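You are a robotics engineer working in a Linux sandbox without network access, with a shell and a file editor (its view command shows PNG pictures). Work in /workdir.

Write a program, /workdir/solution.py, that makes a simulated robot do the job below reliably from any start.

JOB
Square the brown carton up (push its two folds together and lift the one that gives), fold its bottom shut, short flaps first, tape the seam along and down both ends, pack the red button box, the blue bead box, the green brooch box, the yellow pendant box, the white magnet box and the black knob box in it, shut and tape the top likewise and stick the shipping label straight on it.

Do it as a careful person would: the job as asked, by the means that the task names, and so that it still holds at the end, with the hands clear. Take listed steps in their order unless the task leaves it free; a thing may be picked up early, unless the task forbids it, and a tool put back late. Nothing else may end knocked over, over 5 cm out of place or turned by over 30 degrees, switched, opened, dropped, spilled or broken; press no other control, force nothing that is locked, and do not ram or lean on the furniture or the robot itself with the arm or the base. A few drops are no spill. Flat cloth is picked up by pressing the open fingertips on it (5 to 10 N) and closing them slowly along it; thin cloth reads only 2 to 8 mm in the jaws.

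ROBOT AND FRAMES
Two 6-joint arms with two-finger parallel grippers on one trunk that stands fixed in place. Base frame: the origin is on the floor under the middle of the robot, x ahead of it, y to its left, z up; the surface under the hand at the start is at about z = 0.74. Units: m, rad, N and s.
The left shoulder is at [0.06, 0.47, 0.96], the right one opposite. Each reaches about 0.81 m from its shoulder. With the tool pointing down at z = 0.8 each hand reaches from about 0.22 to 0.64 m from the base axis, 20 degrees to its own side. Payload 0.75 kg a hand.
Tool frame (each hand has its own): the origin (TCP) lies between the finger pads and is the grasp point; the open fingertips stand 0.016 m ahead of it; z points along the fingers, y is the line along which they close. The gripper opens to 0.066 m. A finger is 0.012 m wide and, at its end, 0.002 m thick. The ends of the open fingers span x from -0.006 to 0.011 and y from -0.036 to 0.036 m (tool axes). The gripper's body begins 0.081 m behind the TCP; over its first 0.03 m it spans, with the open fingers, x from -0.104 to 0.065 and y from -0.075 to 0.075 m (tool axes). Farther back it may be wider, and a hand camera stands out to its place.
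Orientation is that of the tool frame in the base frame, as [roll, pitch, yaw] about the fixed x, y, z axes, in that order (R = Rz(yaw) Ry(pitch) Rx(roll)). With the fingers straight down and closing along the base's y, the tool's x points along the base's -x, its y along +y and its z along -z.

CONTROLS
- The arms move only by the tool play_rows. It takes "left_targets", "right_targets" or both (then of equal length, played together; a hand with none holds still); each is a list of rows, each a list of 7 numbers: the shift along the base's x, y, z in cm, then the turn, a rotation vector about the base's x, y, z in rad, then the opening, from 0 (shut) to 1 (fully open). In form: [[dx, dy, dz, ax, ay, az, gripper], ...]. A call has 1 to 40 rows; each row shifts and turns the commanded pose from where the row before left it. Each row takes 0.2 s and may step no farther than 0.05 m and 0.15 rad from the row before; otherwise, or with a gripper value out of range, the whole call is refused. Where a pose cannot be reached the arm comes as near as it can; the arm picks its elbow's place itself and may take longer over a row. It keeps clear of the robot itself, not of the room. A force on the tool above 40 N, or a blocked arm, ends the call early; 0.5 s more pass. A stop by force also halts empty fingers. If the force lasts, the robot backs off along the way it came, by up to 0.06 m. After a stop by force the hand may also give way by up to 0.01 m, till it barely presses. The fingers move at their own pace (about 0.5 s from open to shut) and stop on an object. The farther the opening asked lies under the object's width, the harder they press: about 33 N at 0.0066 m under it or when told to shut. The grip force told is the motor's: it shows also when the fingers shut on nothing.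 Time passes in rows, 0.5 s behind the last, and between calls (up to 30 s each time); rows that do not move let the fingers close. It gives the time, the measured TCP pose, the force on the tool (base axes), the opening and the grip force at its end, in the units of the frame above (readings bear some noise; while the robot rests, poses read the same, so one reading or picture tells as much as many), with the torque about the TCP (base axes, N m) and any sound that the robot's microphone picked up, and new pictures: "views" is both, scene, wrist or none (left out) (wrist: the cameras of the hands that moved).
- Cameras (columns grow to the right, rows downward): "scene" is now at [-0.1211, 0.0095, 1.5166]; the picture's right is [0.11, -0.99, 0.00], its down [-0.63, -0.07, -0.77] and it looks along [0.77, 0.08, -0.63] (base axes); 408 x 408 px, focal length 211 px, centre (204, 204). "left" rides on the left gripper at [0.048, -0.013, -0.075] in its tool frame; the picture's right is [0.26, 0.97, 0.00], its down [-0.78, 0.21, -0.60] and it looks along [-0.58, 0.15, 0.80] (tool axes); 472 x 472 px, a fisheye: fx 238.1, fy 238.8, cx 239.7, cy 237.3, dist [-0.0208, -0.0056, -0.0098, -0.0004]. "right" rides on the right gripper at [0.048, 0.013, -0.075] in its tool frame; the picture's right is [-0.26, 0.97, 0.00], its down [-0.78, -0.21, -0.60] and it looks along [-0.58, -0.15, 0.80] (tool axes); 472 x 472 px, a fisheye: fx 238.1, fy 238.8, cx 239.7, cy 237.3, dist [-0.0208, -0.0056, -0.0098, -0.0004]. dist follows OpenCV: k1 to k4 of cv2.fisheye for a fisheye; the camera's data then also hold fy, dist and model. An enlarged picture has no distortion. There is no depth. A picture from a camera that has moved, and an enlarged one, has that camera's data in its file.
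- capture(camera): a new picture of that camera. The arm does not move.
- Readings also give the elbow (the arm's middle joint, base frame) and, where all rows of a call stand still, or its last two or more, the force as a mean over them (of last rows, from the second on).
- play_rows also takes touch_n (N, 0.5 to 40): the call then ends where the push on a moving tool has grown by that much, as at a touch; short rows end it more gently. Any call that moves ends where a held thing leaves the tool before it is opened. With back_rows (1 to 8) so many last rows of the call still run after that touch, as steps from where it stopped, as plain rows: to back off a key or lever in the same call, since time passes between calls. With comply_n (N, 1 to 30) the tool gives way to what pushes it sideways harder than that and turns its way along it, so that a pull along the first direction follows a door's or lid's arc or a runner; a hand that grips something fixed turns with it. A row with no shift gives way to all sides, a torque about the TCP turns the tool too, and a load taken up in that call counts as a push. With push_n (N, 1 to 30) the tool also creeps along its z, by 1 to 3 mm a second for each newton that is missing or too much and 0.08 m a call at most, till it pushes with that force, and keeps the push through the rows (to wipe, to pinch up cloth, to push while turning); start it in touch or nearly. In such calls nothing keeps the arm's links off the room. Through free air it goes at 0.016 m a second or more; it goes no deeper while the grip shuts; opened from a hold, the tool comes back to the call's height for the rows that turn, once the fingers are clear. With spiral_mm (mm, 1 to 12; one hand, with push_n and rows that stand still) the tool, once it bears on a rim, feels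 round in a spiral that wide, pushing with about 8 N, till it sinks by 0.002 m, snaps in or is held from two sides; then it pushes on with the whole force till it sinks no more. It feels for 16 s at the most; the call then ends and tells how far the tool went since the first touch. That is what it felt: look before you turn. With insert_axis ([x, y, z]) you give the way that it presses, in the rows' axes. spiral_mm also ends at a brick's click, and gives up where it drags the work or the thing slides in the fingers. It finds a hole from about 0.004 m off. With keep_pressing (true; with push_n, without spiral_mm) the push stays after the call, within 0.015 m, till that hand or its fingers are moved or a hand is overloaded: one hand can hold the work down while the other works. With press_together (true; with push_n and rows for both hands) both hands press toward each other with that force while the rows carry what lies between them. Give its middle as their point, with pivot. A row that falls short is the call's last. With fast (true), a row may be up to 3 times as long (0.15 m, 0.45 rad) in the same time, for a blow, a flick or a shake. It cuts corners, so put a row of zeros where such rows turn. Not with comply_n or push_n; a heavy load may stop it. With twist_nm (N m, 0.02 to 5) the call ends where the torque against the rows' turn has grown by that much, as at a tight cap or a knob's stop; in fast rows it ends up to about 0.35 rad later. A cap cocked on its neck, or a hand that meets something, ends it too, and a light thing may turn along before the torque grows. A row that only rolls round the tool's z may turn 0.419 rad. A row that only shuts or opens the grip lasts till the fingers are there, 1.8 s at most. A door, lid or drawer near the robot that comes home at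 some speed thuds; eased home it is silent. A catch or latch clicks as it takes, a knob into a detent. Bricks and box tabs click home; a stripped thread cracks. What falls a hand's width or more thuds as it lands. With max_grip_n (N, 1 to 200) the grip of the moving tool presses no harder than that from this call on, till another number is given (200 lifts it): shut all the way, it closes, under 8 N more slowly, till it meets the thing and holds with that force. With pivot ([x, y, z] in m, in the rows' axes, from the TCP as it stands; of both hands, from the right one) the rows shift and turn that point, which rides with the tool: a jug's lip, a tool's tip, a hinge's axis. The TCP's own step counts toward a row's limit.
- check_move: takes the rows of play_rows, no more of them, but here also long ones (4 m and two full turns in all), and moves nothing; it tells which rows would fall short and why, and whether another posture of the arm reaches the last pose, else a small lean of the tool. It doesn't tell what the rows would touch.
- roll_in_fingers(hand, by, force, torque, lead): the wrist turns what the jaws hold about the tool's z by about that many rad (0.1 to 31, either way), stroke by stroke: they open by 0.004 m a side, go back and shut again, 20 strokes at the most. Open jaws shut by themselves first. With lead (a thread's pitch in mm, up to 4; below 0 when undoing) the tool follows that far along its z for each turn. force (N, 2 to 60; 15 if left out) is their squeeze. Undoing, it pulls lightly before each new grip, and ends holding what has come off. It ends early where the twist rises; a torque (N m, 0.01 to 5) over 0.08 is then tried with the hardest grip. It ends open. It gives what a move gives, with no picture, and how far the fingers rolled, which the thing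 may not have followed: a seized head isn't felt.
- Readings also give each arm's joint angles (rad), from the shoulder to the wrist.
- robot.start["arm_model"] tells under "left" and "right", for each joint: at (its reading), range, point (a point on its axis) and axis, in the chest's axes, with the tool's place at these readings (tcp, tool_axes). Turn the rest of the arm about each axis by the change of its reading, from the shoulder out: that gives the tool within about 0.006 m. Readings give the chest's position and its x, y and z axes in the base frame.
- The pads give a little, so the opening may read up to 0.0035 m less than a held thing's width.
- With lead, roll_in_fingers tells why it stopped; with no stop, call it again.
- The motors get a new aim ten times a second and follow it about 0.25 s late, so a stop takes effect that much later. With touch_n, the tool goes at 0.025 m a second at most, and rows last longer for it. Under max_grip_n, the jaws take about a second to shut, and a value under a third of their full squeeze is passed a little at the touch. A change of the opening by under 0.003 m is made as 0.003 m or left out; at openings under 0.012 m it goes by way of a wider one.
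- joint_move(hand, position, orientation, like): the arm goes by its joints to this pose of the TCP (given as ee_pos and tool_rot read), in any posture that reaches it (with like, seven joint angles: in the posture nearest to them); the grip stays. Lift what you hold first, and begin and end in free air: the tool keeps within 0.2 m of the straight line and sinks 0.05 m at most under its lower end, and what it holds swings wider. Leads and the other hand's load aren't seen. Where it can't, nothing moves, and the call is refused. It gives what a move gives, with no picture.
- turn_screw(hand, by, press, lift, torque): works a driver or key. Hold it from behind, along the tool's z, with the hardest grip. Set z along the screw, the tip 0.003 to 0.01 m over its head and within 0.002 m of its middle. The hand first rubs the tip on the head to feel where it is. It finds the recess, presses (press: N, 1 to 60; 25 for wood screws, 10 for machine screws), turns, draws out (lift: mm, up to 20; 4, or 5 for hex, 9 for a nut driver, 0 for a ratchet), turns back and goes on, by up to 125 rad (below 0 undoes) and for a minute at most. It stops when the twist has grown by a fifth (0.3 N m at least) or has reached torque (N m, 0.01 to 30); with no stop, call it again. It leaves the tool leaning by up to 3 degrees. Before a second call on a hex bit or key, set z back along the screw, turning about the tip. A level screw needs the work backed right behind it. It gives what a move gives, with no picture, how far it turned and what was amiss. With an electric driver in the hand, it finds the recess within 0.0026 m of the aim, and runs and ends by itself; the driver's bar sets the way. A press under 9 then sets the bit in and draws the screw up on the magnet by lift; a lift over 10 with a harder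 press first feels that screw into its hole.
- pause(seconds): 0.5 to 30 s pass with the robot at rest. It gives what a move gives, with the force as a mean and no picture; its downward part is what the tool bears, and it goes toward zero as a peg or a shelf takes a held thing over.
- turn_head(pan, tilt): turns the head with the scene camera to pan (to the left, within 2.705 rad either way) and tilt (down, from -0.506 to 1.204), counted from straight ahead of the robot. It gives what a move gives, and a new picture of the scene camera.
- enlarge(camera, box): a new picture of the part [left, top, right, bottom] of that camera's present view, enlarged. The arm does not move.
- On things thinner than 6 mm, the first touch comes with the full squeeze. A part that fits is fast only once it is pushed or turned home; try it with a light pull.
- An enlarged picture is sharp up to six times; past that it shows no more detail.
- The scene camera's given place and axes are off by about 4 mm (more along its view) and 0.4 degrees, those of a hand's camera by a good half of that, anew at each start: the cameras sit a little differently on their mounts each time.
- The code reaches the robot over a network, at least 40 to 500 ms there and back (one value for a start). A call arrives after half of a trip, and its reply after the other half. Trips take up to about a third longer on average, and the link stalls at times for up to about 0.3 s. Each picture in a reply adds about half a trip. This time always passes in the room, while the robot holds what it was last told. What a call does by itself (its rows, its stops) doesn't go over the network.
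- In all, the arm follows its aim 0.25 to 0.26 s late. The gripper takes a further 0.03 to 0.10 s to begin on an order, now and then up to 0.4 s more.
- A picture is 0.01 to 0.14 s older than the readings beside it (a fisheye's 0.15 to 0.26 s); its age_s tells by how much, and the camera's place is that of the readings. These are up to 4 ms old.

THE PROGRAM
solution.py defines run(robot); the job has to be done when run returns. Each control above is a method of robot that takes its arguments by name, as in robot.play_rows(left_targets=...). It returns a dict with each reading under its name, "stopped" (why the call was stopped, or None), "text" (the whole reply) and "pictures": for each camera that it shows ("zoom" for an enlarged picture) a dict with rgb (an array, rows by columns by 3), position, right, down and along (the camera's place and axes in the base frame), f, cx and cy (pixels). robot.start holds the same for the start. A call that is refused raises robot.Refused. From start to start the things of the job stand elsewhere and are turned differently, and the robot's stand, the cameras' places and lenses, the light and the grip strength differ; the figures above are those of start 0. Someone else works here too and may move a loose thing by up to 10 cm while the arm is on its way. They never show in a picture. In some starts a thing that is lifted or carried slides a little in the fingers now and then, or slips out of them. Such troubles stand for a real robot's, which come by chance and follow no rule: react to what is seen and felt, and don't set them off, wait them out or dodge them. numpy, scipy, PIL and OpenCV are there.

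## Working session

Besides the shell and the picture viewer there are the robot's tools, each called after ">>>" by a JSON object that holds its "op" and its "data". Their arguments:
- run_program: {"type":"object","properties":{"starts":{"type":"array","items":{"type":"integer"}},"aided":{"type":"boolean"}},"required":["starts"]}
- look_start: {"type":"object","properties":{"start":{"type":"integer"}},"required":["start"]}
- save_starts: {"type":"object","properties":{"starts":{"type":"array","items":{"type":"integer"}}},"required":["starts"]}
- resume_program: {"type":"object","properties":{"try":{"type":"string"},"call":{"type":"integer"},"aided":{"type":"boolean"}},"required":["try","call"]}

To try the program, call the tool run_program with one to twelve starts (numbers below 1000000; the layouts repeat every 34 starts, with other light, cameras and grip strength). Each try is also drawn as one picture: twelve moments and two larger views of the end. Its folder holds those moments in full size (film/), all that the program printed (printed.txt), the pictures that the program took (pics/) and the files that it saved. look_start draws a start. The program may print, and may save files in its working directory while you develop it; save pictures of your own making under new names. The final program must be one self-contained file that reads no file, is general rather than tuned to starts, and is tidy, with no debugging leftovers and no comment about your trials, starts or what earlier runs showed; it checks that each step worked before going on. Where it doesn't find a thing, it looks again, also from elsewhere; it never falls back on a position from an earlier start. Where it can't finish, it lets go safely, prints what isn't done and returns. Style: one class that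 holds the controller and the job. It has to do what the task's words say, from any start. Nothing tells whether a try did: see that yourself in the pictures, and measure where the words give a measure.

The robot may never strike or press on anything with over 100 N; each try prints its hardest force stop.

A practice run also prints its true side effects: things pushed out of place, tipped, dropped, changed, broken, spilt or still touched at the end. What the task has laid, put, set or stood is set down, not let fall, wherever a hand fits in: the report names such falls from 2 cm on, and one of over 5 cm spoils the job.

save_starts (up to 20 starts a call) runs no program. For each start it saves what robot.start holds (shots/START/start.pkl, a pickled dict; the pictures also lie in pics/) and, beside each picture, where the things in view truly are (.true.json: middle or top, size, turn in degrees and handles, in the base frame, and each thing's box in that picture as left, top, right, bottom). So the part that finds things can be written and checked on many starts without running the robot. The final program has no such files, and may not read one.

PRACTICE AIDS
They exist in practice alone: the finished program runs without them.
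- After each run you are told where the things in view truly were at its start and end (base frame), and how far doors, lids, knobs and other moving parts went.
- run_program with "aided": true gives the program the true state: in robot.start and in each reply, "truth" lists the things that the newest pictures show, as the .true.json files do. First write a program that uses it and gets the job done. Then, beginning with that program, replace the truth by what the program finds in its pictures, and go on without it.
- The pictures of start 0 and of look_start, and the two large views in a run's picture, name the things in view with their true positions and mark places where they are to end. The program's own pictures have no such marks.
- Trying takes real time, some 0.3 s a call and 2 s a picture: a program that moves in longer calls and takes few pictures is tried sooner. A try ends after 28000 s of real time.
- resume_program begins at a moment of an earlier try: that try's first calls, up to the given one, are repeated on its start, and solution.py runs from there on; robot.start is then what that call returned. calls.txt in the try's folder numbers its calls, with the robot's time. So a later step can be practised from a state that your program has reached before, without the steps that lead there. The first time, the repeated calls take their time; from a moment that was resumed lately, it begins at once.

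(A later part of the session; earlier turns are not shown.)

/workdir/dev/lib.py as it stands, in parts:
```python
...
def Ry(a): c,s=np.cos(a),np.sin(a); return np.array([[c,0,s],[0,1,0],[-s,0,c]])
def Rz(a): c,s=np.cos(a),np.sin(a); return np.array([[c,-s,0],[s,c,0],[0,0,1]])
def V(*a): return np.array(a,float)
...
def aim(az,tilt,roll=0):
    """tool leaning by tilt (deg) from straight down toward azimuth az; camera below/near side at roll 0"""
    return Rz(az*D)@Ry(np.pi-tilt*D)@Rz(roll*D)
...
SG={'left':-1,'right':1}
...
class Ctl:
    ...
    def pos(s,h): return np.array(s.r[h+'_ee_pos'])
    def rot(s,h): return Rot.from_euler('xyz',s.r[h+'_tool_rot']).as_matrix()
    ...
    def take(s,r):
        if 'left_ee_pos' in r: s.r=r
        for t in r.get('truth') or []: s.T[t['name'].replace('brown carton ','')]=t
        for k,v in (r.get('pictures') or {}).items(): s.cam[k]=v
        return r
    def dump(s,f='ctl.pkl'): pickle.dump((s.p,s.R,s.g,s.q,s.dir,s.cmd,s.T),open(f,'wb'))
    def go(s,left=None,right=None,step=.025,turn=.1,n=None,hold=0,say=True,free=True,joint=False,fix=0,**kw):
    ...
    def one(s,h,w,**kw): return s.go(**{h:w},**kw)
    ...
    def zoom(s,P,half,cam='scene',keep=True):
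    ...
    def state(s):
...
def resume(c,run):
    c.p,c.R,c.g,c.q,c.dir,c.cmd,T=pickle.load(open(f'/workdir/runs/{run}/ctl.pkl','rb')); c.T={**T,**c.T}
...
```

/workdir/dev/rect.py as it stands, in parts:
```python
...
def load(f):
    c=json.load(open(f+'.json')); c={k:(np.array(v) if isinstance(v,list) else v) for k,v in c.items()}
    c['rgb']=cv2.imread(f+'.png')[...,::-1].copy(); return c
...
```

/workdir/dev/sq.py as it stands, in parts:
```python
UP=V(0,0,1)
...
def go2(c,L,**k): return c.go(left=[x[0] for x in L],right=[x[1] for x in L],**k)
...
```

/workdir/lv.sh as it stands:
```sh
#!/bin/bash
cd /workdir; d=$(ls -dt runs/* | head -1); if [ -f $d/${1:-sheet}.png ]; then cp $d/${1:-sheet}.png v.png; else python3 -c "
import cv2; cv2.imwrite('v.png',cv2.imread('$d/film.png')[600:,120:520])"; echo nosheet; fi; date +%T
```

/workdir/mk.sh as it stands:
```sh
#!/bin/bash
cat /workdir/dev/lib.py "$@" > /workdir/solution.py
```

>>> {"op": "resume_program", "data": {"try": "030_start4", "call": 46, "aided": true}}

```text
start 4: the program ran to its end; ended at 74 s after 27 calls; force stops 0; side effects: carton front bottom is still touched; picture: runs/031_start4/film.png
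truly, at the start (base frame, m): red button box middle [0.395, 0.397, 0.769], turned -87.0 degrees; brown carton inside top [0.423, 0.1, 0.818], turned -90.0 degrees; blue bead box middle [0.395, 0.303, 0.769], turned -94.0 degrees; green brooch box middle [0.485, 0.397, 0.769], turned -89.0 degrees; yellow pendant box middle [0.485, 0.303, 0.769], turned -87.0 degrees; white magnet box middle [0.575, 0.397, 0.769], turned -94.0 degrees; black knob box middle [0.575, 0.303, 0.769], turned -89.0 degrees; shipping label middle [0.5, -0.407, 0.827], turned -90.0 degrees; brown carton back bottom flap middle [0.379, -0.05, 0.751], turned to 0.0 degrees (shut 90.0, open 0.0); brown carton front bottom flap middle [0.379, 0.1, 0.742], turned to 0.0 degrees (shut 90.0, open 0.0); brown carton left bottom flap middle [0.383, 0.13, 0.748], turned to 0.0 degrees (shut 90.0, open 0.0); brown carton back wall middle [0.466, -0.05, 0.751], turned to 178.0 degrees (shut 90.0, open 0.0); brown carton left wall middle [0.465, 0.13, 0.748], turned to 2.0 degrees (shut 90.0, open 0.0); brown carton back top flap middle [0.552, -0.05, 0.751], turned to 0.0 degrees (shut 90.0, open 0.0); brown carton front top flap middle [0.552, 0.1, 0.742], turned to 0.0 degrees (shut 90.0, open 0.0); brown carton left top flap middle [0.548, 0.13, 0.748], turned to 0.0 degrees (shut 90.0, open 0.0)
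truly, at the end (base frame, m): brown carton middle [0.329, -0.005, 0.873], turned -40.0 degrees; red button box middle [0.395, 0.397, 0.769], turned -87.0 degrees; brown carton inside top [0.38, 0.056, 0.909], turned -40.0 degrees; blue bead box middle [0.395, 0.303, 0.769], turned -94.0 degrees; green brooch box middle [0.485, 0.397, 0.769], turned -89.0 degrees; yellow pendant box middle [0.485, 0.303, 0.769], turned -87.0 degrees; white magnet box middle [0.575, 0.397, 0.769], turned -94.0 degrees; black knob box middle [0.575, 0.303, 0.769], turned -89.0 degrees; shipping label middle [0.5, -0.407, 0.827], turned -90.0 degrees; brown carton right bottom flap middle [0.487, -0.051, 0.95], turned to 1.4 degrees (shut 90.0, open 0.0); brown carton left bottom flap middle [0.326, 0.086, 0.95], turned to 1.3 degrees (shut 90.0, open 0.0); brown carton front bottom flap middle [0.332, -0.001, 0.959], turned to -0.5 degrees (shut 90.0, open 0.0); brown carton back bottom flap middle [0.482, 0.036, 0.95], turned to -1.1 degrees (shut 90.0, open 0.0); brown carton right wall middle [0.484, -0.057, 0.868], turned to 52.7 degrees (shut 90.0, open 0.0); brown carton left wall middle [0.322, 0.082, 0.868], turned to 52.7 degrees (shut 90.0, open 0.0); brown carton back wall middle [0.477, 0.031, 0.864], turned to 127.3 degrees (shut 90.0, open 0.0)
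truly, parts that move: brown carton back bottom flap turns from 90 (shut) to 0 (open) degrees: 0 at the start, -2.1 to 1.6 on the way, -1.1 at the end; brown carton front bottom flap turns from 90 (shut) to 0 (open) degrees: 0 at the start, -1.3 to 1.1 on the way, -0.5 at the end; brown carton left bottom flap turns from 90 (shut) to 0 (open) degrees: 0 at the start, 0 to 5 on the way, 1.3 at the end; brown carton back wall turns from 90 (shut) to 0 (open) degrees: 178 at the start, 104.2 to 178 on the way, 127.3 at the end; brown carton left wall turns from 90 (shut) to 0 (open) degrees: 2 at the start, 2 to 75.8 on the way, 52.7 at the end; brown carton back top flap turns from 90 (shut) to 0 (open) degrees: 0 at the start, 0 to 0.4 on the way, 0.4 at the end; brown carton front top flap turns from 90 (shut) to 0 (open) degrees: 0 at the start, 0 to 0.3 on the way, 0.3 at the end; brown carton left top flap turns from 90 (shut) to 0 (open) degrees: 0 at the start, 0 to 0 on the way, 0 at the end
t55 l[416 158 975] e[-2 -1  2] r0.4 F[2 0 3] w20.0/0 r[ 386 -116  978] e[-1 -2  5] r0.6 F[1 0 3] w20.0/0
t56 l[418 158 972] e[ 0 -1 -1] r0.5 F[-8  3 -1] w20.0/0 r[ 387 -114  972] e[ 0  0 -2] r0.2 F[-4 -3  0] w20.0/0
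t57 l[412 129 972] e[3 2 0] r0.4 F[-6  5  0] w20.0/0 r[395 -83 971] e[-1 -1 -2] r0.2 F[-6 -6  0] w20.0/0
    C[0.333, 0.045, 0.864] yaw-79.0 tilt90 bbf=0 bw=117 fbf=0 in[0.409, 0.06, 0.906] -79.0 lbf=5 lw=63 rbf=4 rw=63
t59 l[404 105 962] e[2 0 1] r0.4 F[-6  5  0] w20.0/0 r[402 -60 960] e[-1 -1 -2] r0.3 F[-5 -6  0] w20.0/0
    C[0.331, 0.037, 0.864] yaw-52.0 tilt90 bbf=-1 bw=138 fbf=-1 in[0.391, 0.084, 0.906] -52.0 lbf=3 lw=42 rbf=2 rw=42
t60 l[401  90 945] e[3 0 4] r0.4 F[-8  7  3] w20.4/1 r[408 -48 938] e[ 0 -4 -3] r0.3 F[-6 -8  0] w20.0/0
    C[0.32, 0.035, 0.864] yaw-41.0 tilt90 bbf=-1 bw=145 fbf=-1 in[0.37, 0.093, 0.906] -41.0 lbf=2 lw=35 rbf=1 rw=35
t62 l[400  86 935] e[4 0 6] r0.7 F[-6  6  5] w20.4/1 r[409 -45 927] e[ 1 -3 -2] r0.3 F[-7 -8  0] w20.0/0
    C[0.321, 0.038, 0.864] yaw-40.0 tilt90 bbf=-2 bw=149 fbf=-1 in[0.37, 0.098, 0.906] -40.0 lbf=2 lw=31 rbf=1 rw=31
t64 l[412 127 966] e[ 3  0 -6] r0.6 F[ 7 -5 -1] w20.0/0 r[396 -82 967] e[-1  0 -6] r0.7 F[ 5  6 -2] w20.0/0
    C[0.322, 0.015, 0.865] yaw-50.0 tilt90 bbf=-1 bw=117 fbf=-1 in[0.381, 0.064, 0.907] -50.0 lbf=1 lw=63 rbf=1 rw=63
t68 l[400  87 919] e[4 1 3] r0.5 F[-7  6  4] w20.0/0 r[410 -44 922] e[ 2 -3  6] r1.0 F[-6 -7  5] w20.0/0
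    C[0.321, 0.039, 0.864] yaw-39.0 tilt90 bbf=-1 bw=149 fbf=-0 in[0.369, 0.098, 0.906] -39.0 lbf=2 lw=31 rbf=2 rw=31
t69 l[402  86 919] e[ 4 -3 15] r1.8 F[-6  9 17] w20.7/3 r[412 -43 922] e[ 4  1 17] r2.8 F[-6 -8 12] w20.0/0
    C[0.322, 0.039, 0.864] yaw-39.0 tilt90 bbf=-1 bw=150 fbf=-0 in[0.37, 0.099, 0.906] -39.0 lbf=2 lw=30 rbf=2 rw=30
t70 l[402  88 919] e[ 3 -8 26] r3.0 F[ 2  0 27] w21.1/3 r[407 -50 904] e[ 1  1 11] r1.6 F[0 1 2] w20.0/0
    C[0.322, 0.03, 0.865] yaw-39.0 tilt91 bbf=-1 bw=146 fbf=-0 in[0.37, 0.091, 0.906] -39.0 lbf=2 lw=34 rbf=2 rw=34
t73 l[408 115 962] e[ 3  0 -6] r0.8 F[ 2 -2 -3] w20.0/0 r[400 -72 961] e[ 0 -2 -8] r0.9 F[ 6  6 -2] w20.0/0
    C[0.329, -0.005, 0.873] yaw-40.0 tilt94 bbf=-1 bw=127 fbf=-0 in[0.38, 0.056, 0.909] -40.0 lbf=1 lw=53 rbf=1 rw=53
```

```bash
cd /workdir && ./lv.sh
```

```text
05:37:45
```

View /workdir/v.png

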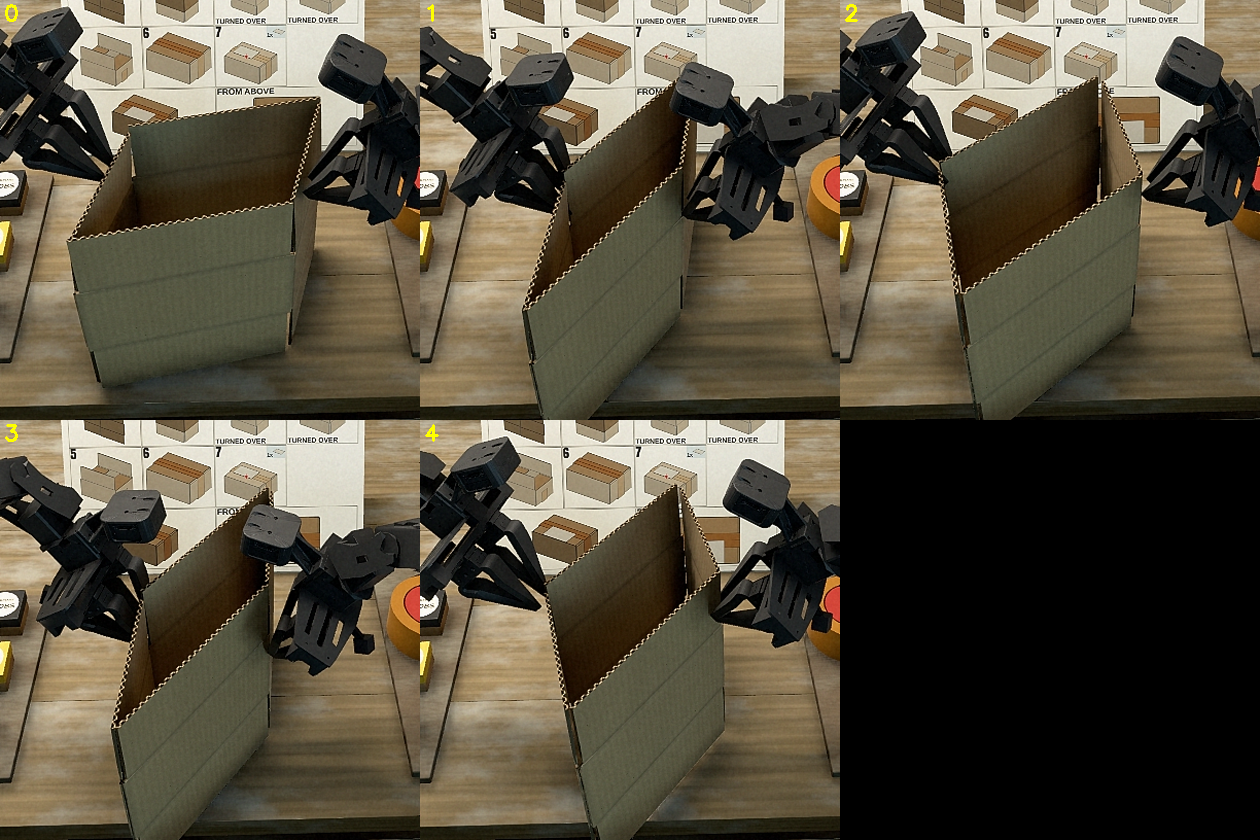

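```bash
cd /workdir && cat > dev/e15.py <<'E'
def main(c):
    resume(c,'030_start4')
    HL=V(.408,.125,.912); HR=V(.397,-.080,.912); n=V(.052,.999,0); azn=np.degrees(np.arctan2(n[1],n[0])); m=V(n[1],-n[0],0)
    def at(a,r=.05,out=0,off=.012):
        t=a*D; lean=45-15*np.clip((a-60)/60,0,1); w=[]
        for H,s in((HL,1),(HR,-1)):
            d=np.cos(t)*UP-s*np.sin(t)*n; o=s*np.cos(t)*n+np.sin(t)*UP
            R=aim(azn+90+90*s,lean); w.append((H-s*off*m+r*d+o*(.004+out)-.016*R[:,2],R,1))
        return w
    c.go(right=(V(.42,-.12,1.05),None,1),say=False)
    a=at(0,.11,.03); c.go(left=a[0],right=a[1],joint=True,say=False)
    go2(c,[at(0,.05,.025)],fix=1,say=False)
    for seq in((0,),(10,),(20,),(30,45),(60,75),(90,),(75,60,45,30,15),(30,45,60,75,90,105),(120,),(135,),(120,105,90,75,60,45,30)):
        go2(c,[at(a) for a in seq],free=False,step=.012); c.state()
        if seq[-1] in(90,135,30,15,10): c.zoom(V(.4,.02,.92),.22)
        if c.T['left wall']['now']<60: break
    c.dump()
E
./mk.sh dev/sq.py dev/e15.py && python3 - <<'E'
import re
s=open('/workdir/dev/mock.py').read()
print('ok')
E
python3 dev/mock.py 4 030_start4
```

```text
ok
mock ok 21 s 31 calls
```

>>> {"op": "resume_program", "data": {"try": "030_start4", "call": 46, "aided": true}}

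```text
start 4: the program ran to its end; ended at 58 s after 11 calls; force stops 0; side effects: carton left bottom is still touched; carton right bottom is still touched; picture: runs/032_start4/film.png
truly, at the start (base frame, m): red button box middle [0.395, 0.397, 0.769], turned -87.0 degrees; brown carton inside top [0.423, 0.1, 0.818], turned -90.0 degrees; blue bead box middle [0.395, 0.303, 0.769], turned -94.0 degrees; green brooch box middle [0.485, 0.397, 0.769], turned -89.0 degrees; yellow pendant box middle [0.485, 0.303, 0.769], turned -87.0 degrees; white magnet box middle [0.575, 0.397, 0.769], turned -94.0 degrees; black knob box middle [0.575, 0.303, 0.769], turned -89.0 degrees; shipping label middle [0.5, -0.407, 0.827], turned -90.0 degrees; brown carton back bottom flap middle [0.379, -0.05, 0.751], turned to 0.0 degrees (shut 90.0, open 0.0); brown carton front bottom flap middle [0.379, 0.1, 0.742], turned to 0.0 degrees (shut 90.0, open 0.0); brown carton left bottom flap middle [0.383, 0.13, 0.748], turned to 0.0 degrees (shut 90.0, open 0.0); brown carton back wall middle [0.466, -0.05, 0.751], turned to 178.0 degrees (shut 90.0, open 0.0); brown carton left wall middle [0.465, 0.13, 0.748], turned to 2.0 degrees (shut 90.0, open 0.0); brown carton back top flap middle [0.552, -0.05, 0.751], turned to 0.0 degrees (shut 90.0, open 0.0); brown carton front top flap middle [0.552, 0.1, 0.742], turned to 0.0 degrees (shut 90.0, open 0.0); brown carton left top flap middle [0.548, 0.13, 0.748], turned to 0.0 degrees (shut 90.0, open 0.0)
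truly, at the end (base frame, m): brown carton middle [0.325, 0.032, 0.864], turned -64.0 degrees; red button box middle [0.395, 0.397, 0.769], turned -87.0 degrees; brown carton inside top [0.394, 0.065, 0.906], turned -64.0 degrees; blue bead box middle [0.395, 0.303, 0.769], turned -94.0 degrees; green brooch box middle [0.485, 0.397, 0.769], turned -89.0 degrees; yellow pendant box middle [0.485, 0.303, 0.769], turned -87.0 degrees; white magnet box middle [0.575, 0.397, 0.769], turned -94.0 degrees; black knob box middle [0.575, 0.303, 0.769], turned -89.0 degrees; shipping label middle [0.5, -0.407, 0.827], turned -90.0 degrees; brown carton right bottom flap middle [0.447, -0.068, 0.946], turned to 3.8 degrees (shut 90.0, open 0.0); brown carton left bottom flap middle [0.355, 0.119, 0.946], turned to 4.6 degrees (shut 90.0, open 0.0); brown carton right wall middle [0.447, -0.071, 0.864], turned to 58.7 degrees (shut 90.0, open 0.0); brown carton back bottom flap middle [0.477, 0.019, 0.95], turned to 0.3 degrees (shut 90.0, open 0.0); brown carton left wall middle [0.355, 0.122, 0.864], turned to 58.7 degrees (shut 90.0, open 0.0); brown carton front bottom flap middle [0.325, 0.032, 0.95], turned to -0.2 degrees (shut 90.0, open 0.0); brown carton back wall middle [0.477, 0.019, 0.864], turned to 121.3 degrees (shut 90.0, open 0.0)
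truly, parts that move: brown carton back bottom flap turns from 90 (shut) to 0 (open) degrees: 0 at the start, 0 to 1.5 on the way, 0.3 at the end; brown carton front bottom flap turns from 90 (shut) to 0 (open) degrees: 0 at the start, -0.2 to 1.1 on the way, -0.2 at the end; brown carton left bottom flap turns from 90 (shut) to 0 (open) degrees: 0 at the start, 0 to 4.7 on the way, 4.6 at the end; brown carton back wall turns from 90 (shut) to 0 (open) degrees: 178 at the start, 104.2 to 178 on the way, 121.3 at the end; brown carton left wall turns from 90 (shut) to 0 (open) degrees: 2 at the start, 2 to 75.8 on the way, 58.7 at the end; brown carton back top flap turns from 90 (shut) to 0 (open) degrees: 0 at the start, 0 to 0 on the way, 0 at the end; brown carton front top flap turns from 90 (shut) to 0 (open) degrees: 0 at the start, 0 to 0 on the way, 0 at the end; brown carton left top flap turns from 90 (shut) to 0 (open) degrees: 0 at the start, 0 to 0 on the way, 0 at the end
t56 l[397 143 972] e[ 1  2 -1] r0.5 F[-6  4  0] r[408 -97 973] e[ 0 -1  0] r0.2 F[-7 -5  0]
    C[0.329, 0.032, 0.864] yaw-82.0 tilt90 bbf=2 bw=104 fbf=1 in[0.405, 0.042, 0.906] -82.0 lbf=0 lw=76 rbf=0 rw=76
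t57 l[398 135 972] e[ 1  3 -2] r0.6 F[-6  5 -1] r[409 -89 974] e[ 0 -2  0] r0.3 F[-6 -6  0]
    C[0.332, 0.031, 0.864] yaw-75.0 tilt90 bbf=1 bw=110 fbf=1 in[0.406, 0.051, 0.906] -75.0 lbf=5 lw=70 rbf=4 rw=70
t58 l[397 126 970] e[ 1  3 -2] r0.6 F[-6  4 -1] r[410 -80 971] e[ 1 -2  0] r0.3 F[-6 -6 -1]
    C[0.325, 0.032, 0.864] yaw-64.0 tilt90 bbf=0 bw=121 fbf=-0 in[0.394, 0.065, 0.906] -64.0 lbf=5 lw=59 rbf=4 rw=59
```

```bash
cd /workdir && ./lv.sh
```

```text
05:43:39
```

View /workdir/v.png

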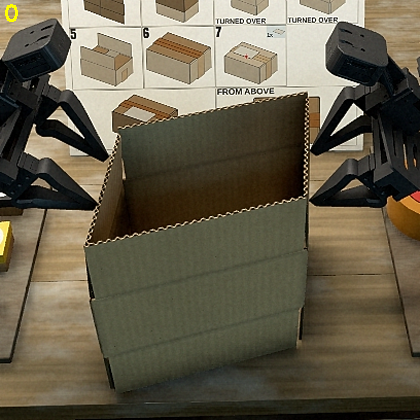

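```bash
cd /workdir
cat > dev/e16.py <<'E'
def stand2(c,h,M,F,M2,yaw2,lean=30,off=.04):
    s=SG[h]; G=F+V(-.008,-s*off,0); R0=Ry(-90*D)@aim(90*s,lean)
    c.one(h,(G-.07*R0[:,2]+V(0,0,.05),R0,.6),joint=True,say=False)
    c.one(h,(G-.05*R0[:,2],R0,.6),fix=1,say=False); c.one(h,(G,R0,.6),fix=1,say=False)
    c.one(h,(None,None,0),hold=4,free=False,say=False)
    W=[]
    for t in np.linspace(0,1,7)[1:]:
        Q=Rz(yaw2*t*D)@Ry(92*D*t); Mt=M+(M2-M)*t; Mt[2]=.74+.075*np.cos(t*np.pi/2)+.123*np.sin(t*np.pi/2)+.025*min(1,3*t)
        W.append((Mt+Q@(G-M),Q@R0,0))
    c.one(h,W,step=.015,turn=.08,say=False)
    Q=Rz(yaw2*D)@Ry(90*D); P=V(M2[0],M2[1],.870)+Q@(G-M)
    c.one(h,(P,Q@R0,0),step=.008,free=False); c.state()
def main(c):
    resume(c,'027_start4')
    c.go(left=(V(.4,.28,.95),aim(-60,20),1),right=(V(.33,-.17,.98),aim(60,30),1),say=False)
    stand2(c,'right',V(.448,.036,.815),V(.363,.015,.89),V(.40,.04,.863),0)
    c.dump('ctl0.pkl')
    B=np.array(c.T['back wall']['centre']); yaw=c.T['brown carton']['yaw']*D; n=V(-np.cos(yaw),-np.sin(yaw),0); m=V(n[1],-n[0],0); azn=np.degrees(np.arctan2(n[1],n[0]))
    H=V(B[0],B[1],.912)+.103*n-.075*m
    def at(a,r=.05,out=0,off=.012):
        t=a*D; lean=45-15*np.clip((a-60)/60,0,1)
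        d=np.cos(t)*UP-np.sin(t)*n; o=np.cos(t)*n+np.sin(t)*UP
        R=aim(azn+180,lean); return (H+off*m+r*d+o*(.004+out)-.016*R[:,2],R,1)
    c.go(left=at(0,.11,.06),joint=True,say=False)
    c.go(left=at(0,.05,.05),fix=1,say=False)
    for seq in((0,),(10,),(20,),(30,45),(60,75),(90,),(75,60,45,30,15),(30,45,60,75,90,105),(120,),(135,),(120,105,90,75,60,45,30)):
        c.go(left=[at(a) for a in seq],free=False,step=.012); c.state()
        if seq[-1] in(90,135,30,15,10): c.zoom(V(.4,.04,.92),.22)
    c.dump()
E
./mk.sh dev/sq.py dev/e16.py && python3 dev/mock.py 4 027_start4
```

```text
mock ok 38 s 38 calls
```

>>> {"op": "resume_program", "data": {"try": "027_start4", "call": 32, "aided": true}}

```text
start 4: the program ran to its end; ended at 70 s after 38 calls; force stops 0; side effects: carton back bottom is still touched; picture: runs/033_start4/film.png
truly, at the start (base frame, m): red button box middle [0.395, 0.397, 0.769], turned -87.0 degrees; brown carton inside top [0.423, 0.1, 0.818], turned -90.0 degrees; blue bead box middle [0.395, 0.303, 0.769], turned -94.0 degrees; green brooch box middle [0.485, 0.397, 0.769], turned -89.0 degrees; yellow pendant box middle [0.485, 0.303, 0.769], turned -87.0 degrees; white magnet box middle [0.575, 0.397, 0.769], turned -94.0 degrees; black knob box middle [0.575, 0.303, 0.769], turned -89.0 degrees; shipping label middle [0.5, -0.407, 0.827], turned -90.0 degrees; brown carton back bottom flap middle [0.379, -0.05, 0.751], turned to 0.0 degrees (shut 90.0, open 0.0); brown carton front bottom flap middle [0.379, 0.1, 0.742], turned to 0.0 degrees (shut 90.0, open 0.0); brown carton left bottom flap middle [0.383, 0.13, 0.748], turned to 0.0 degrees (shut 90.0, open 0.0); brown carton back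 wall middle [0.466, -0.05, 0.751], turned to 178.0 degrees (shut 90.0, open 0.0); brown carton left wall middle [0.465, 0.13, 0.748], turned to 2.0 degrees (shut 90.0, open 0.0); brown carton back top flap middle [0.552, -0.05, 0.751], turned to 0.0 degrees (shut 90.0, open 0.0); brown carton front top flap middle [0.552, 0.1, 0.742], turned to 0.0 degrees (shut 90.0, open 0.0); brown carton left top flap middle [0.548, 0.13, 0.748], turned to 0.0 degrees (shut 90.0, open 0.0)
truly, at the end (base frame, m): brown carton middle [0.323, 0.034, 0.864], turned -94.0 degrees; red button box middle [0.395, 0.397, 0.769], turned -87.0 degrees; brown carton inside top [0.4, 0.029, 0.906], turned -94.0 degrees; blue bead box middle [0.395, 0.303, 0.769], turned -94.0 degrees; green brooch box middle [0.485, 0.397, 0.769], turned -89.0 degrees; yellow pendant box middle [0.485, 0.303, 0.769], turned -87.0 degrees; white magnet box middle [0.575, 0.397, 0.769], turned -94.0 degrees; black knob box middle [0.575, 0.303, 0.769], turned -89.0 degrees; shipping label middle [0.5, -0.407, 0.827], turned -90.0 degrees; brown carton back bottom flap middle [0.475, 0.018, 0.95], turned to 1.1 degrees (shut 90.0, open 0.0); brown carton left bottom flap middle [0.402, 0.096, 0.919], turned to 73.3 degrees (shut 90.0, open 0.0); brown carton right bottom flap middle [0.393, -0.081, 0.946], turned to -0.1 degrees (shut 90.0, open 0.0); brown carton left wall middle [0.406, 0.132, 0.864], turned to 87.5 degrees (shut 90.0, open 0.0); brown carton back wall middle [0.476, 0.018, 0.864], turned to 92.5 degrees (shut 90.0, open 0.0); brown carton front bottom flap middle [0.324, 0.034, 0.95], turned to 0.8 degrees (shut 90.0, open 0.0); brown carton right wall middle [0.393, -0.081, 0.864],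 turned to 87.5 degrees (shut 90.0, open 0.0)
truly, parts that move: brown carton back bottom flap turns from 90 (shut) to 0 (open) degrees: 0 at the start, -1.6 to 1.6 on the way, 1.1 at the end; brown carton front bottom flap turns from 90 (shut) to 0 (open) degrees: 0 at the start, 0 to 1.1 on the way, 0.8 at the end; brown carton left bottom flap turns from 90 (shut) to 0 (open) degrees: 0 at the start, 0 to 129.2 on the way, 73.3 at the end; brown carton back wall turns from 90 (shut) to 0 (open) degrees: 178 at the start, 88.3 to 178 on the way, 92.5 at the end; brown carton left wall turns from 90 (shut) to 0 (open) degrees: 2 at the start, 2 to 91.7 on the way, 87.5 at the end; brown carton back top flap turns from 90 (shut) to 0 (open) degrees: 0 at the start, 0 to 0.1 on the way, 0 at the end; brown carton front top flap turns from 90 (shut) to 0 (open) degrees: 0 at the start, 0 to 0 on the way, 0 at the end; brown carton left top flap turns from 90 (shut) to 0 (open) degrees: 0 at the start, 0 to 0 on the way, 0 at the end
t46 r[475 -21 968] e[0 0 5] r0.8 F[7 5 5] w2.2/33
    C[0.328, 0.064, 0.865] yaw-92.0 tilt90 bbf=1 btf=0 bw=105 fbf=1 in[0.405, 0.061, 0.907] -92.0 lbf=0 lw=75 rbf=-0 rw=75
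t52 l[416 142 973] e[ 0  2 -1] r0.3 F[-7  6  0]
    C[0.322, 0.034, 0.865] yaw-92.0 tilt90 bbf=1 bw=94 fbf=1 in[0.398, 0.031, 0.907] -92.0 lbf=3 lw=86 rbf=-0 rw=86
t53 l[416 133 972] e[ 0  2 -1] r0.4 F[-7  6  0]
    C[0.321, 0.021, 0.864] yaw-92.0 tilt90 bbf=1 bw=89 fbf=1 in[0.398, 0.018, 0.907] -92.0 lbf=4 lw=91 rbf=-0 rw=91
t54 l[416 126 970] e[ 1  4 -1] r0.5 F[-7  8  1]
    C[0.321, 0.02, 0.864] yaw-92.0 tilt90 bbf=1 bw=88 fbf=1 in[0.398, 0.017, 0.907] -92.0 lbf=10 lw=92 rbf=-0 rw=92
t55 l[419 108 962] e[4 5 1] r0.6 F[-6  9  2]
    C[0.322, 0.019, 0.864] yaw-92.0 tilt90 bbf=1 bw=88 fbf=1 in[0.398, 0.016, 0.906] -92.0 lbf=28 lw=92 rbf=-0 rw=92
t57 l[420  91 952] e[ 6  3 11] r1.9 F[-7 11  9]
    C[0.324, 0.019, 0.864] yaw-93.0 tilt90 bbf=-0 bw=88 fbf=1 in[0.4, 0.015, 0.906] -93.0 lbf=47 lw=92 rbf=-0 rw=92
t58 l[418  84 943] e[ 3  1 14] r2.5 F[-5  6  9]
    C[0.324, 0.02, 0.864] yaw-93.0 tilt90 bbf=-0 bw=89 fbf=1 in[0.401, 0.015, 0.906] -93.0 lbf=64 lw=91 rbf=-0 rw=91
t61 l[415 128 966] e[ 0  1 -7] r0.7 F[ 7 -4 -1]
    C[0.324, 0.02, 0.864] yaw-93.0 tilt90 bbf=1 bw=89 fbf=1 in[0.401, 0.016, 0.906] -93.0 lbf=32 lw=91 rbf=-0 rw=91
t64 l[417  84 936] e[ 3  0 19] r2.7 F[-10  11  14]
    C[0.325, 0.02, 0.864] yaw-93.0 tilt90 bbf=1 bw=89 fbf=1 in[0.402, 0.016, 0.906] -93.0 lbf=70 lw=91 rbf=-0 rw=91
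t65 l[415  85 915] e[ 0 -2 10] r2.1 F[-7  5  8]
    C[0.325, 0.027, 0.864] yaw-93.0 tilt90 bbf=1 bw=92 fbf=1 in[0.402, 0.023, 0.906] -93.0 lbf=104 ltf=0 lw=88 rbf=-0
t66 l[412  91 898] e[-3 -3  4] r1.4 F[ 0 -4  5]
    C[0.323, 0.033, 0.864] yaw-93.0 tilt90 bbf=1 bw=93 fbf=1 in[0.399, 0.029, 0.906] -93.0 lbf=129 ltf=0 lw=87 rbf=-0
t70 l[415 115 962] e[ 0  1 -6] r0.7 F[ 7 -4  0]
    C[0.323, 0.034, 0.864] yaw-94.0 tilt90 bbf=1 bw=92 fbf=1 in[0.4, 0.029, 0.906] -94.0 lbf=73 lw=88 rbf=-0 rw=88
```

```bash
cd /workdir && ./lv.sh
```

```text
05:46:03
```

View /workdir/v.png

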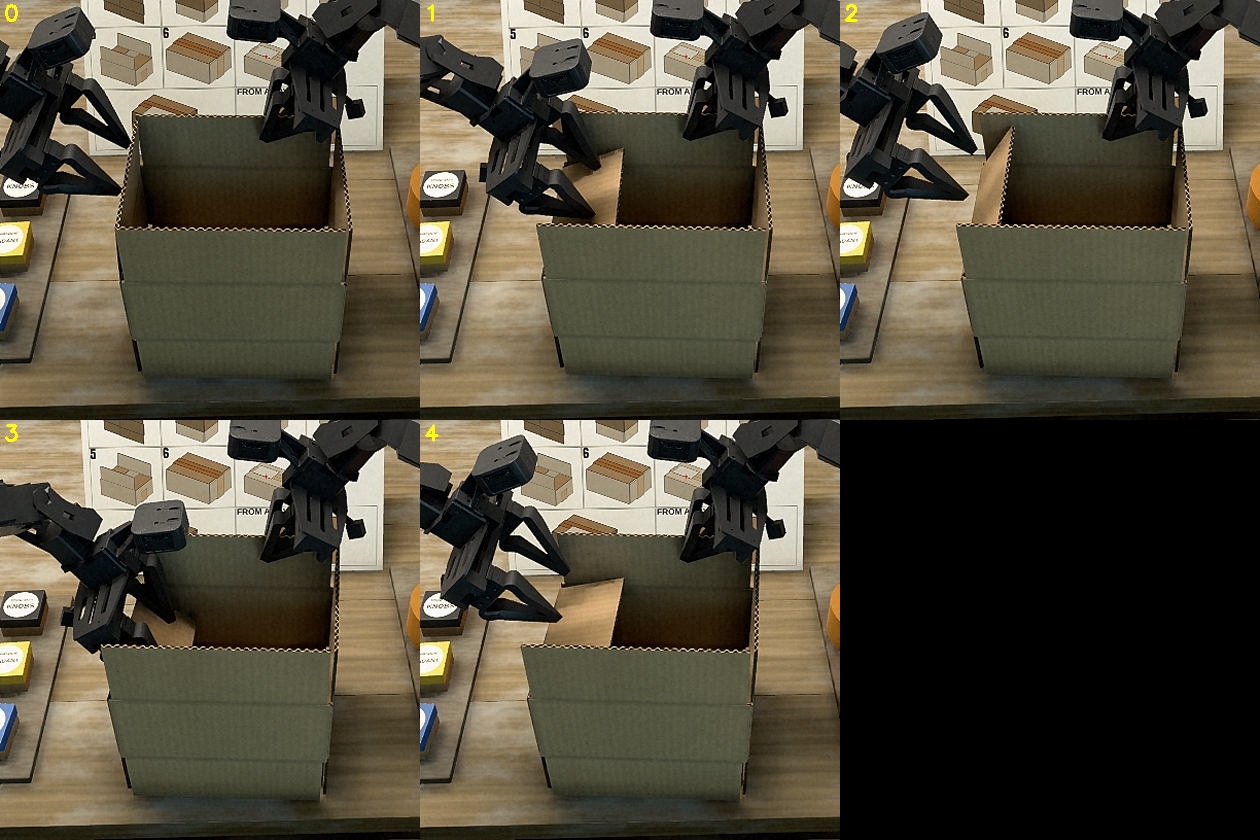

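```bash
cd /workdir
cat dev/e9.py; cat dev/e10.py; cat dev/e8.py 2>/dev/null | head -40; tail -3 runs/033_start4/calls.txt; python3 - <<'E'
import json
for s in range(20):
    T={}
    for c in('scene','left','right'):
        for t in json.load(open(f'/workdir/shots/{s}/pics/000_{c}.true.json'))['things']: T[t['name']]=t
    f=lambda n,k='centre':(T[n].get(k) or T[n].get('top'),T[n].get('yaw')) if n in T else None
    print(s,f('order board'),f('red tape gun'),f('shipping label'),f('brown carton inside'),[n for n in T if 'carton' not in n and 'box' not in n and n not in('order board','red tape gun','shipping label')])
E
```

```text
def gunpose(c):
    c.take(c.robot.capture(camera='scene')); t=c.T['red tape gun']
    print('   gun',t['centre'],t['handles'][0],t['yaw'],t['tilt'],t['foot_top_z']); return t
def main(c):
    resume(c,'012_start4'); c.shot(); c.ims=[]
    c.go(left=(V(.5,.15,.82),None,1),say=False)
    az=20; n=V(np.cos(az*D),np.sin(az*D),0); m=np.cross(V(0,0,1),n); up=V(0,0,1)
    def pose(roller,lam,beta=10*D):
        gx=-np.cos(lam*D)*up-np.sin(lam*D)*m; gz=-n; gy=np.cross(gz,gx)
        G=np.c_[gx,gy,gz]; R=G@frame(V(np.sin(beta),0,-np.cos(beta)),y=V(0,1,0))
        return roller-G@V(.185,-.045,.008),R,0
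    P=V(.48,-.04,.765)
    c.go(left=(V(.54,.10,.84),aim(-115,35),1),joint=True)
    for lam in (0,-25,-38):
        c.go(right=pose(P+V(0,0,.03),lam),fix=1,say=False); gunpose(c)
        c.go(right=pose(P-V(0,0,.012),lam),free=False,step=.005,hold=3); gunpose(c)
        c.go(right=pose(P+.04*m-V(0,0,.012),lam),free=False,step=.005); c.zoom(P+.02*m+V(0,0,.01),.05,'left')
        c.go(right=pose(P+.06*m+V(0,0,.03),lam),free=False,step=.01); c.zoom(P+.03*m+V(0,0,.02),.07,'left')
    c.cols=4;c.size=380
def gunpose(c):
    c.take(c.robot.capture(camera='scene')); t=c.T['red tape gun']
    print('   gun',t['centre'],t['handles'][0],t['yaw'],t['tilt'],t['foot_top_z']); return t
def main(c):
    resume(c,'012_start4'); c.shot(); c.ims=[]
    c.go(left=(V(.4,.38,.95),None,1),say=False)
    az=30; n=V(np.cos(az*D),np.sin(az*D),0); m=np.cross(V(0,0,1),n); up=V(0,0,1)
    def pose(roller,lam,beta=10*D):
        gx=-np.cos(lam*D)*up-np.sin(lam*D)*m; gz=-n; gy=np.cross(gz,gx)
        G=np.c_[gx,gy,gz]; R=G@frame(V(np.sin(beta),0,-np.cos(beta)),y=V(0,1,0))
        return roller-G@V(.185,-.045,.008),R,0
    for P in (V(.48,.10,.765),V(.40,-.08,.765)):
        lam=0
        c.go(right=pose(P+V(0,0,.03),lam),fix=1,say=False)
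        c.go(right=pose(P-V(0,0,.032),lam),free=False,step=.005,hold=8); gunpose(c)
        c.go(right=pose(P+.05*m-V(0,0,.032),lam),free=False,step=.004)
        c.go(right=pose(P+.07*m+V(0,0,.06),lam),free=False,step=.01); c.zoom(P+.03*m+V(0,0,.02),.12)
    c.go(right=pose(V(.45,-.2,.85),0)); c.zoom(V(.46,.03,.75),.2)
    c.cols=3;c.size=400
def main(c):
    resume(c,'012_start4'); c.shot(); c.ims=[]
    c.go(left=(V(.5,.15,.82),None,1))
    P=V(.44,-.04,.76)
    c.go(left=(V(.52,.14,.84),aim(-110,50),1),joint=True)
    c.shot('left'); c.zoom(P,.08,'left')
    c.go(right=(c.p['right']+V(0,0,.06),None,0),step=.01,free=False);  c.zoom(P+V(0,0,.03),.1,'left')
    c.go(right=(c.p['right']+V(-.03,-.15,.05),None,0),step=.02,free=False);  c.shot('left'); c.zoom(P,.2); c.state()
68 69.6 s play_rows
69 69.6 s capture
70 69.7 s enlarge
0 ([0.487, 0.436, 0.746], -85.0) ([0.49, -0.173, 0.781], 3.0) ([0.493, -0.32, 0.827], -87.0) ([0.462, 0.195, 0.818], -105.0) []
1 ([0.421, 0.367, 0.746], 180.0) None ([0.445, -0.469, 0.827], -86.0) ([0.414, 0.095, 0.818], -122.0) []
2 None None ([0.413, -0.471, 0.827], -87.0) ([0.37, 0.019, 0.818], -67.0) []
3 None None ([0.435, -0.449, 0.827], -91.0) ([0.38, 0.024, 0.818], -87.0) []
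4 None None ([0.5, -0.407, 0.827], -90.0) ([0.423, 0.1, 0.818], -90.0) []
5 None None ([0.428, -0.473, 0.827], -89.0) ([0.386, 0.048, 0.818], -77.0) []
6 ([0.489, 0.299, 0.746], -85.0) None ([0.483, -0.435, 0.827], -91.0) ([0.406, 0.065, 0.818], -103.0) []
7 None None ([0.449, -0.467, 0.827], -92.0) ([0.34, 0.027, 0.818], -79.0) []
8 ([0.49, 0.3, 0.746], -92.0) None ([0.5, -0.457, 0.827], -90.0) ([0.449, 0.055, 0.818], -116.0) []
9 None None ([0.431, -0.476, 0.827], -89.0) ([0.344, 0.036, 0.818], -77.0) []
10 None None ([0.449, -0.414, 0.827], -88.0) ([0.392, 0.075, 0.818], -94.0) []
11 None None ([0.45, -0.476, 0.827], -84.0) ([0.367, 0.031, 0.818], -92.0) []
12 None None ([0.5, -0.407, 0.827], -90.0) ([0.423, 0.1, 0.818], -90.0) []
13 None None ([0.396, -0.475, 0.827], -94.0) ([0.347, 0.048, 0.818], -72.0) []
14 ([0.398, 0.298, 0.746], 94.0) None ([0.466, -0.467, 0.827], -90.0) ([0.422, 0.017, 0.818], -90.0) ['orange t-shirt']
15 ([0.42, 0.49, 0.746], -1.0) None ([0.479, -0.375, 0.827], -88.0) ([0.379, 0.206, 0.818], -104.0) []
16 ([0.475, 0.345, 0.746], -88.0) None ([0.477, -0.406, 0.827], -88.0) ([0.386, 0.096, 0.818], -81.0) []
17 None None ([0.428, -0.361, 0.827], -91.0) ([0.343, 0.13, 0.818], -87.0) []
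18 None None ([0.449, -0.525, 0.827], -85.0) ([0.351, -0.037, 0.818], -69.0) []
19 None ([0.435, -0.195, 0.781], -1.0) ([0.428, -0.343, 0.827], -91.0) ([0.398, 0.14, 0.818], -77.0) []
```

```bash
cd /workdir && cat > dev/fold.py <<'E'
def axes(phi): return V(np.cos(phi*D),np.sin(phi*D),0),V(np.sin(phi*D),-np.cos(phi*D),0)
def tip(P,R,g): return (P-.016*R[:,2],R,g)
def where(c):
    c.state(); t=c.T['inside']; return V(t['top'][0],t['top'][1],0),t['yaw']+180
def short(c,h,C,phi,zh):
    s=-SG[h]; u,v=axes(phi); H=C+s*.103*u+zh*UP
    def at(a,r=.05,out=0):
        t=a*D; lean=45-15*np.clip((a-60)/60,0,1)
        d=np.cos(t)*UP-s*np.sin(t)*u; o=s*np.cos(t)*u+np.sin(t)*UP
        return tip(H+.005*v+r*d+o*(.004+out),aim(phi+90+90*s,lean),1)
    c.one(h,at(0,.11,.04),joint=True,say=False); c.one(h,at(0,.05,.025),fix=1,say=False)
    for seq in((0,15,30,45),(60,75),(90,105),(120,135),(120,105,90,60,30)):
        c.one(h,[at(a) for a in seq],free=False,step=.012); c.state()
    c.one(h,at(0,.11,.06),say=False)
def pinch(c,h,C,phi,zh):
    s=-SG[h]; u,v=axes(phi); R=aim(phi+90+90*s,30); G=C+.075*v+s*.04*u+(zh+.05)*UP
    c.one(h,(G-.07*R[:,2],R,.6),joint=True,say=False,fix=1); c.one(h,(G,R,.6),fix=1,say=False)
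    c.one(h,(None,None,0),hold=4,free=False)
def unpinch(c,h):
    c.one(h,(None,None,.6),hold=3,free=False,say=False); c.one(h,(c.p[h]-.07*c.R[h][:,2],None,.6),say=False)
def carry(c,h,C,phi,C2,phi2):
    p,R=c.p[h],c.R[h]; W=[]
    for t in np.linspace(0,1,6):
        Q=Rz((phi2-phi)*t*D); W.append((C+(C2-C)*t+Q@(p-C)+.015*UP,Q@R,0))
    c.one(h,W+[(W[-1][0]-.015*UP,None,0)],step=.015,turn=.08,free=False)
def longs(c,C,phi,zh):
    u,v=axes(phi)
    def at(a,r=.052,out=0,gl=0):
        t=a*D; w=[]
        for s,R,g in((1,aim(phi+180,30),gl),(-1,aim(phi-90,45),1)):
            d=np.cos(t)*UP-s*np.sin(t)*v; o=s*np.cos(t)*v+np.sin(t)*UP
            w.append(tip(C+zh*UP+s*.073*v+r*d+o*(.004+out),R,g))
        return w
    a=at(0,.11,.03); c.go(left=a[0],right=a[1],joint=True,say=False); go2(c,[at(0,.055,.025)],fix=1,say=False)
    for seq in((0,15),(30,45),(60,75),(90,)):
        go2(c,[at(a,.055-.012*a/90) for a in seq],free=False,step=.012); c.state(); c.zoom(C+.92*UP,.2)
    go2(c,[at(90,.043,-.01)],free=False,step=.012); c.state()
    RL=aim(phi+180,30); P=C+(zh+.004)*UP
    c.go(left=[tip(P+.06*u+.03*v+.012*UP,RL,0),tip(P+.07*u+.012*UP,RL,1),tip(P+.07*u-.012*UP,RL,1)],free=False,step=.008,n=3); c.state(); c.zoom(C+.92*UP,.2)
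    c.go(right=at(60,.11,.05)[1],say=False); c.state(); c.zoom(C+.92*UP,.2)
def gunpose(c):
    c.take(c.robot.capture(camera='scene')); t=c.T['red tape gun']; R=c.rot('right'); p=c.pos('right')
    a=np.array(t['centre']); b=np.array(t['handles'][0])
    print('   gun',a,b,t['yaw'],t['tilt'],'in tool',R.T@(a-p),R.T@(b-p)); return t
E
cat > dev/e17.py <<'E'
def main(c):
    resume(c,'033_start4'); C,phi=where(c); zh=.912
    unpinch(c,'right'); c.go(right=(V(.38,-.2,1.03),aim(80,40),1),say=False)
    C,phi=where(c); pinch(c,'left',C,phi,zh); C,phi=where(c)
    short(c,'right',C,phi,zh); C,phi=where(c)
    carry(c,'left',C,phi,V(.44,.03,0),150); unpinch(c,'left'); C,phi=where(c); c.zoom(C+.92*UP,.2)
    longs(c,C,phi,zh+.004)
    c.dump()
E
./mk.sh dev/sq.py dev/fold.py dev/e17.py && cat > /tmp/patch.py <<'E'
E
sed -i 's/^def where(c):/def where(c,C=None,phi=None):\n    if MOCK and C is not None: return C,phi/' dev/fold.py && sed -i "s/unpinch(c,'left'); C,phi=where(c);/unpinch(c,'left'); C,phi=where(c,V(.44,.03,0),150);/" dev/e17.py && sed -i '1i import os; MOCK=os.getcwd()=="/tmp/mock"' dev/fold.py && ./mk.sh dev/sq.py dev/fold.py dev/e17.py && python3 dev/mock.py 4 033_start4
```

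```text
mock ok 42 s 51 calls
```

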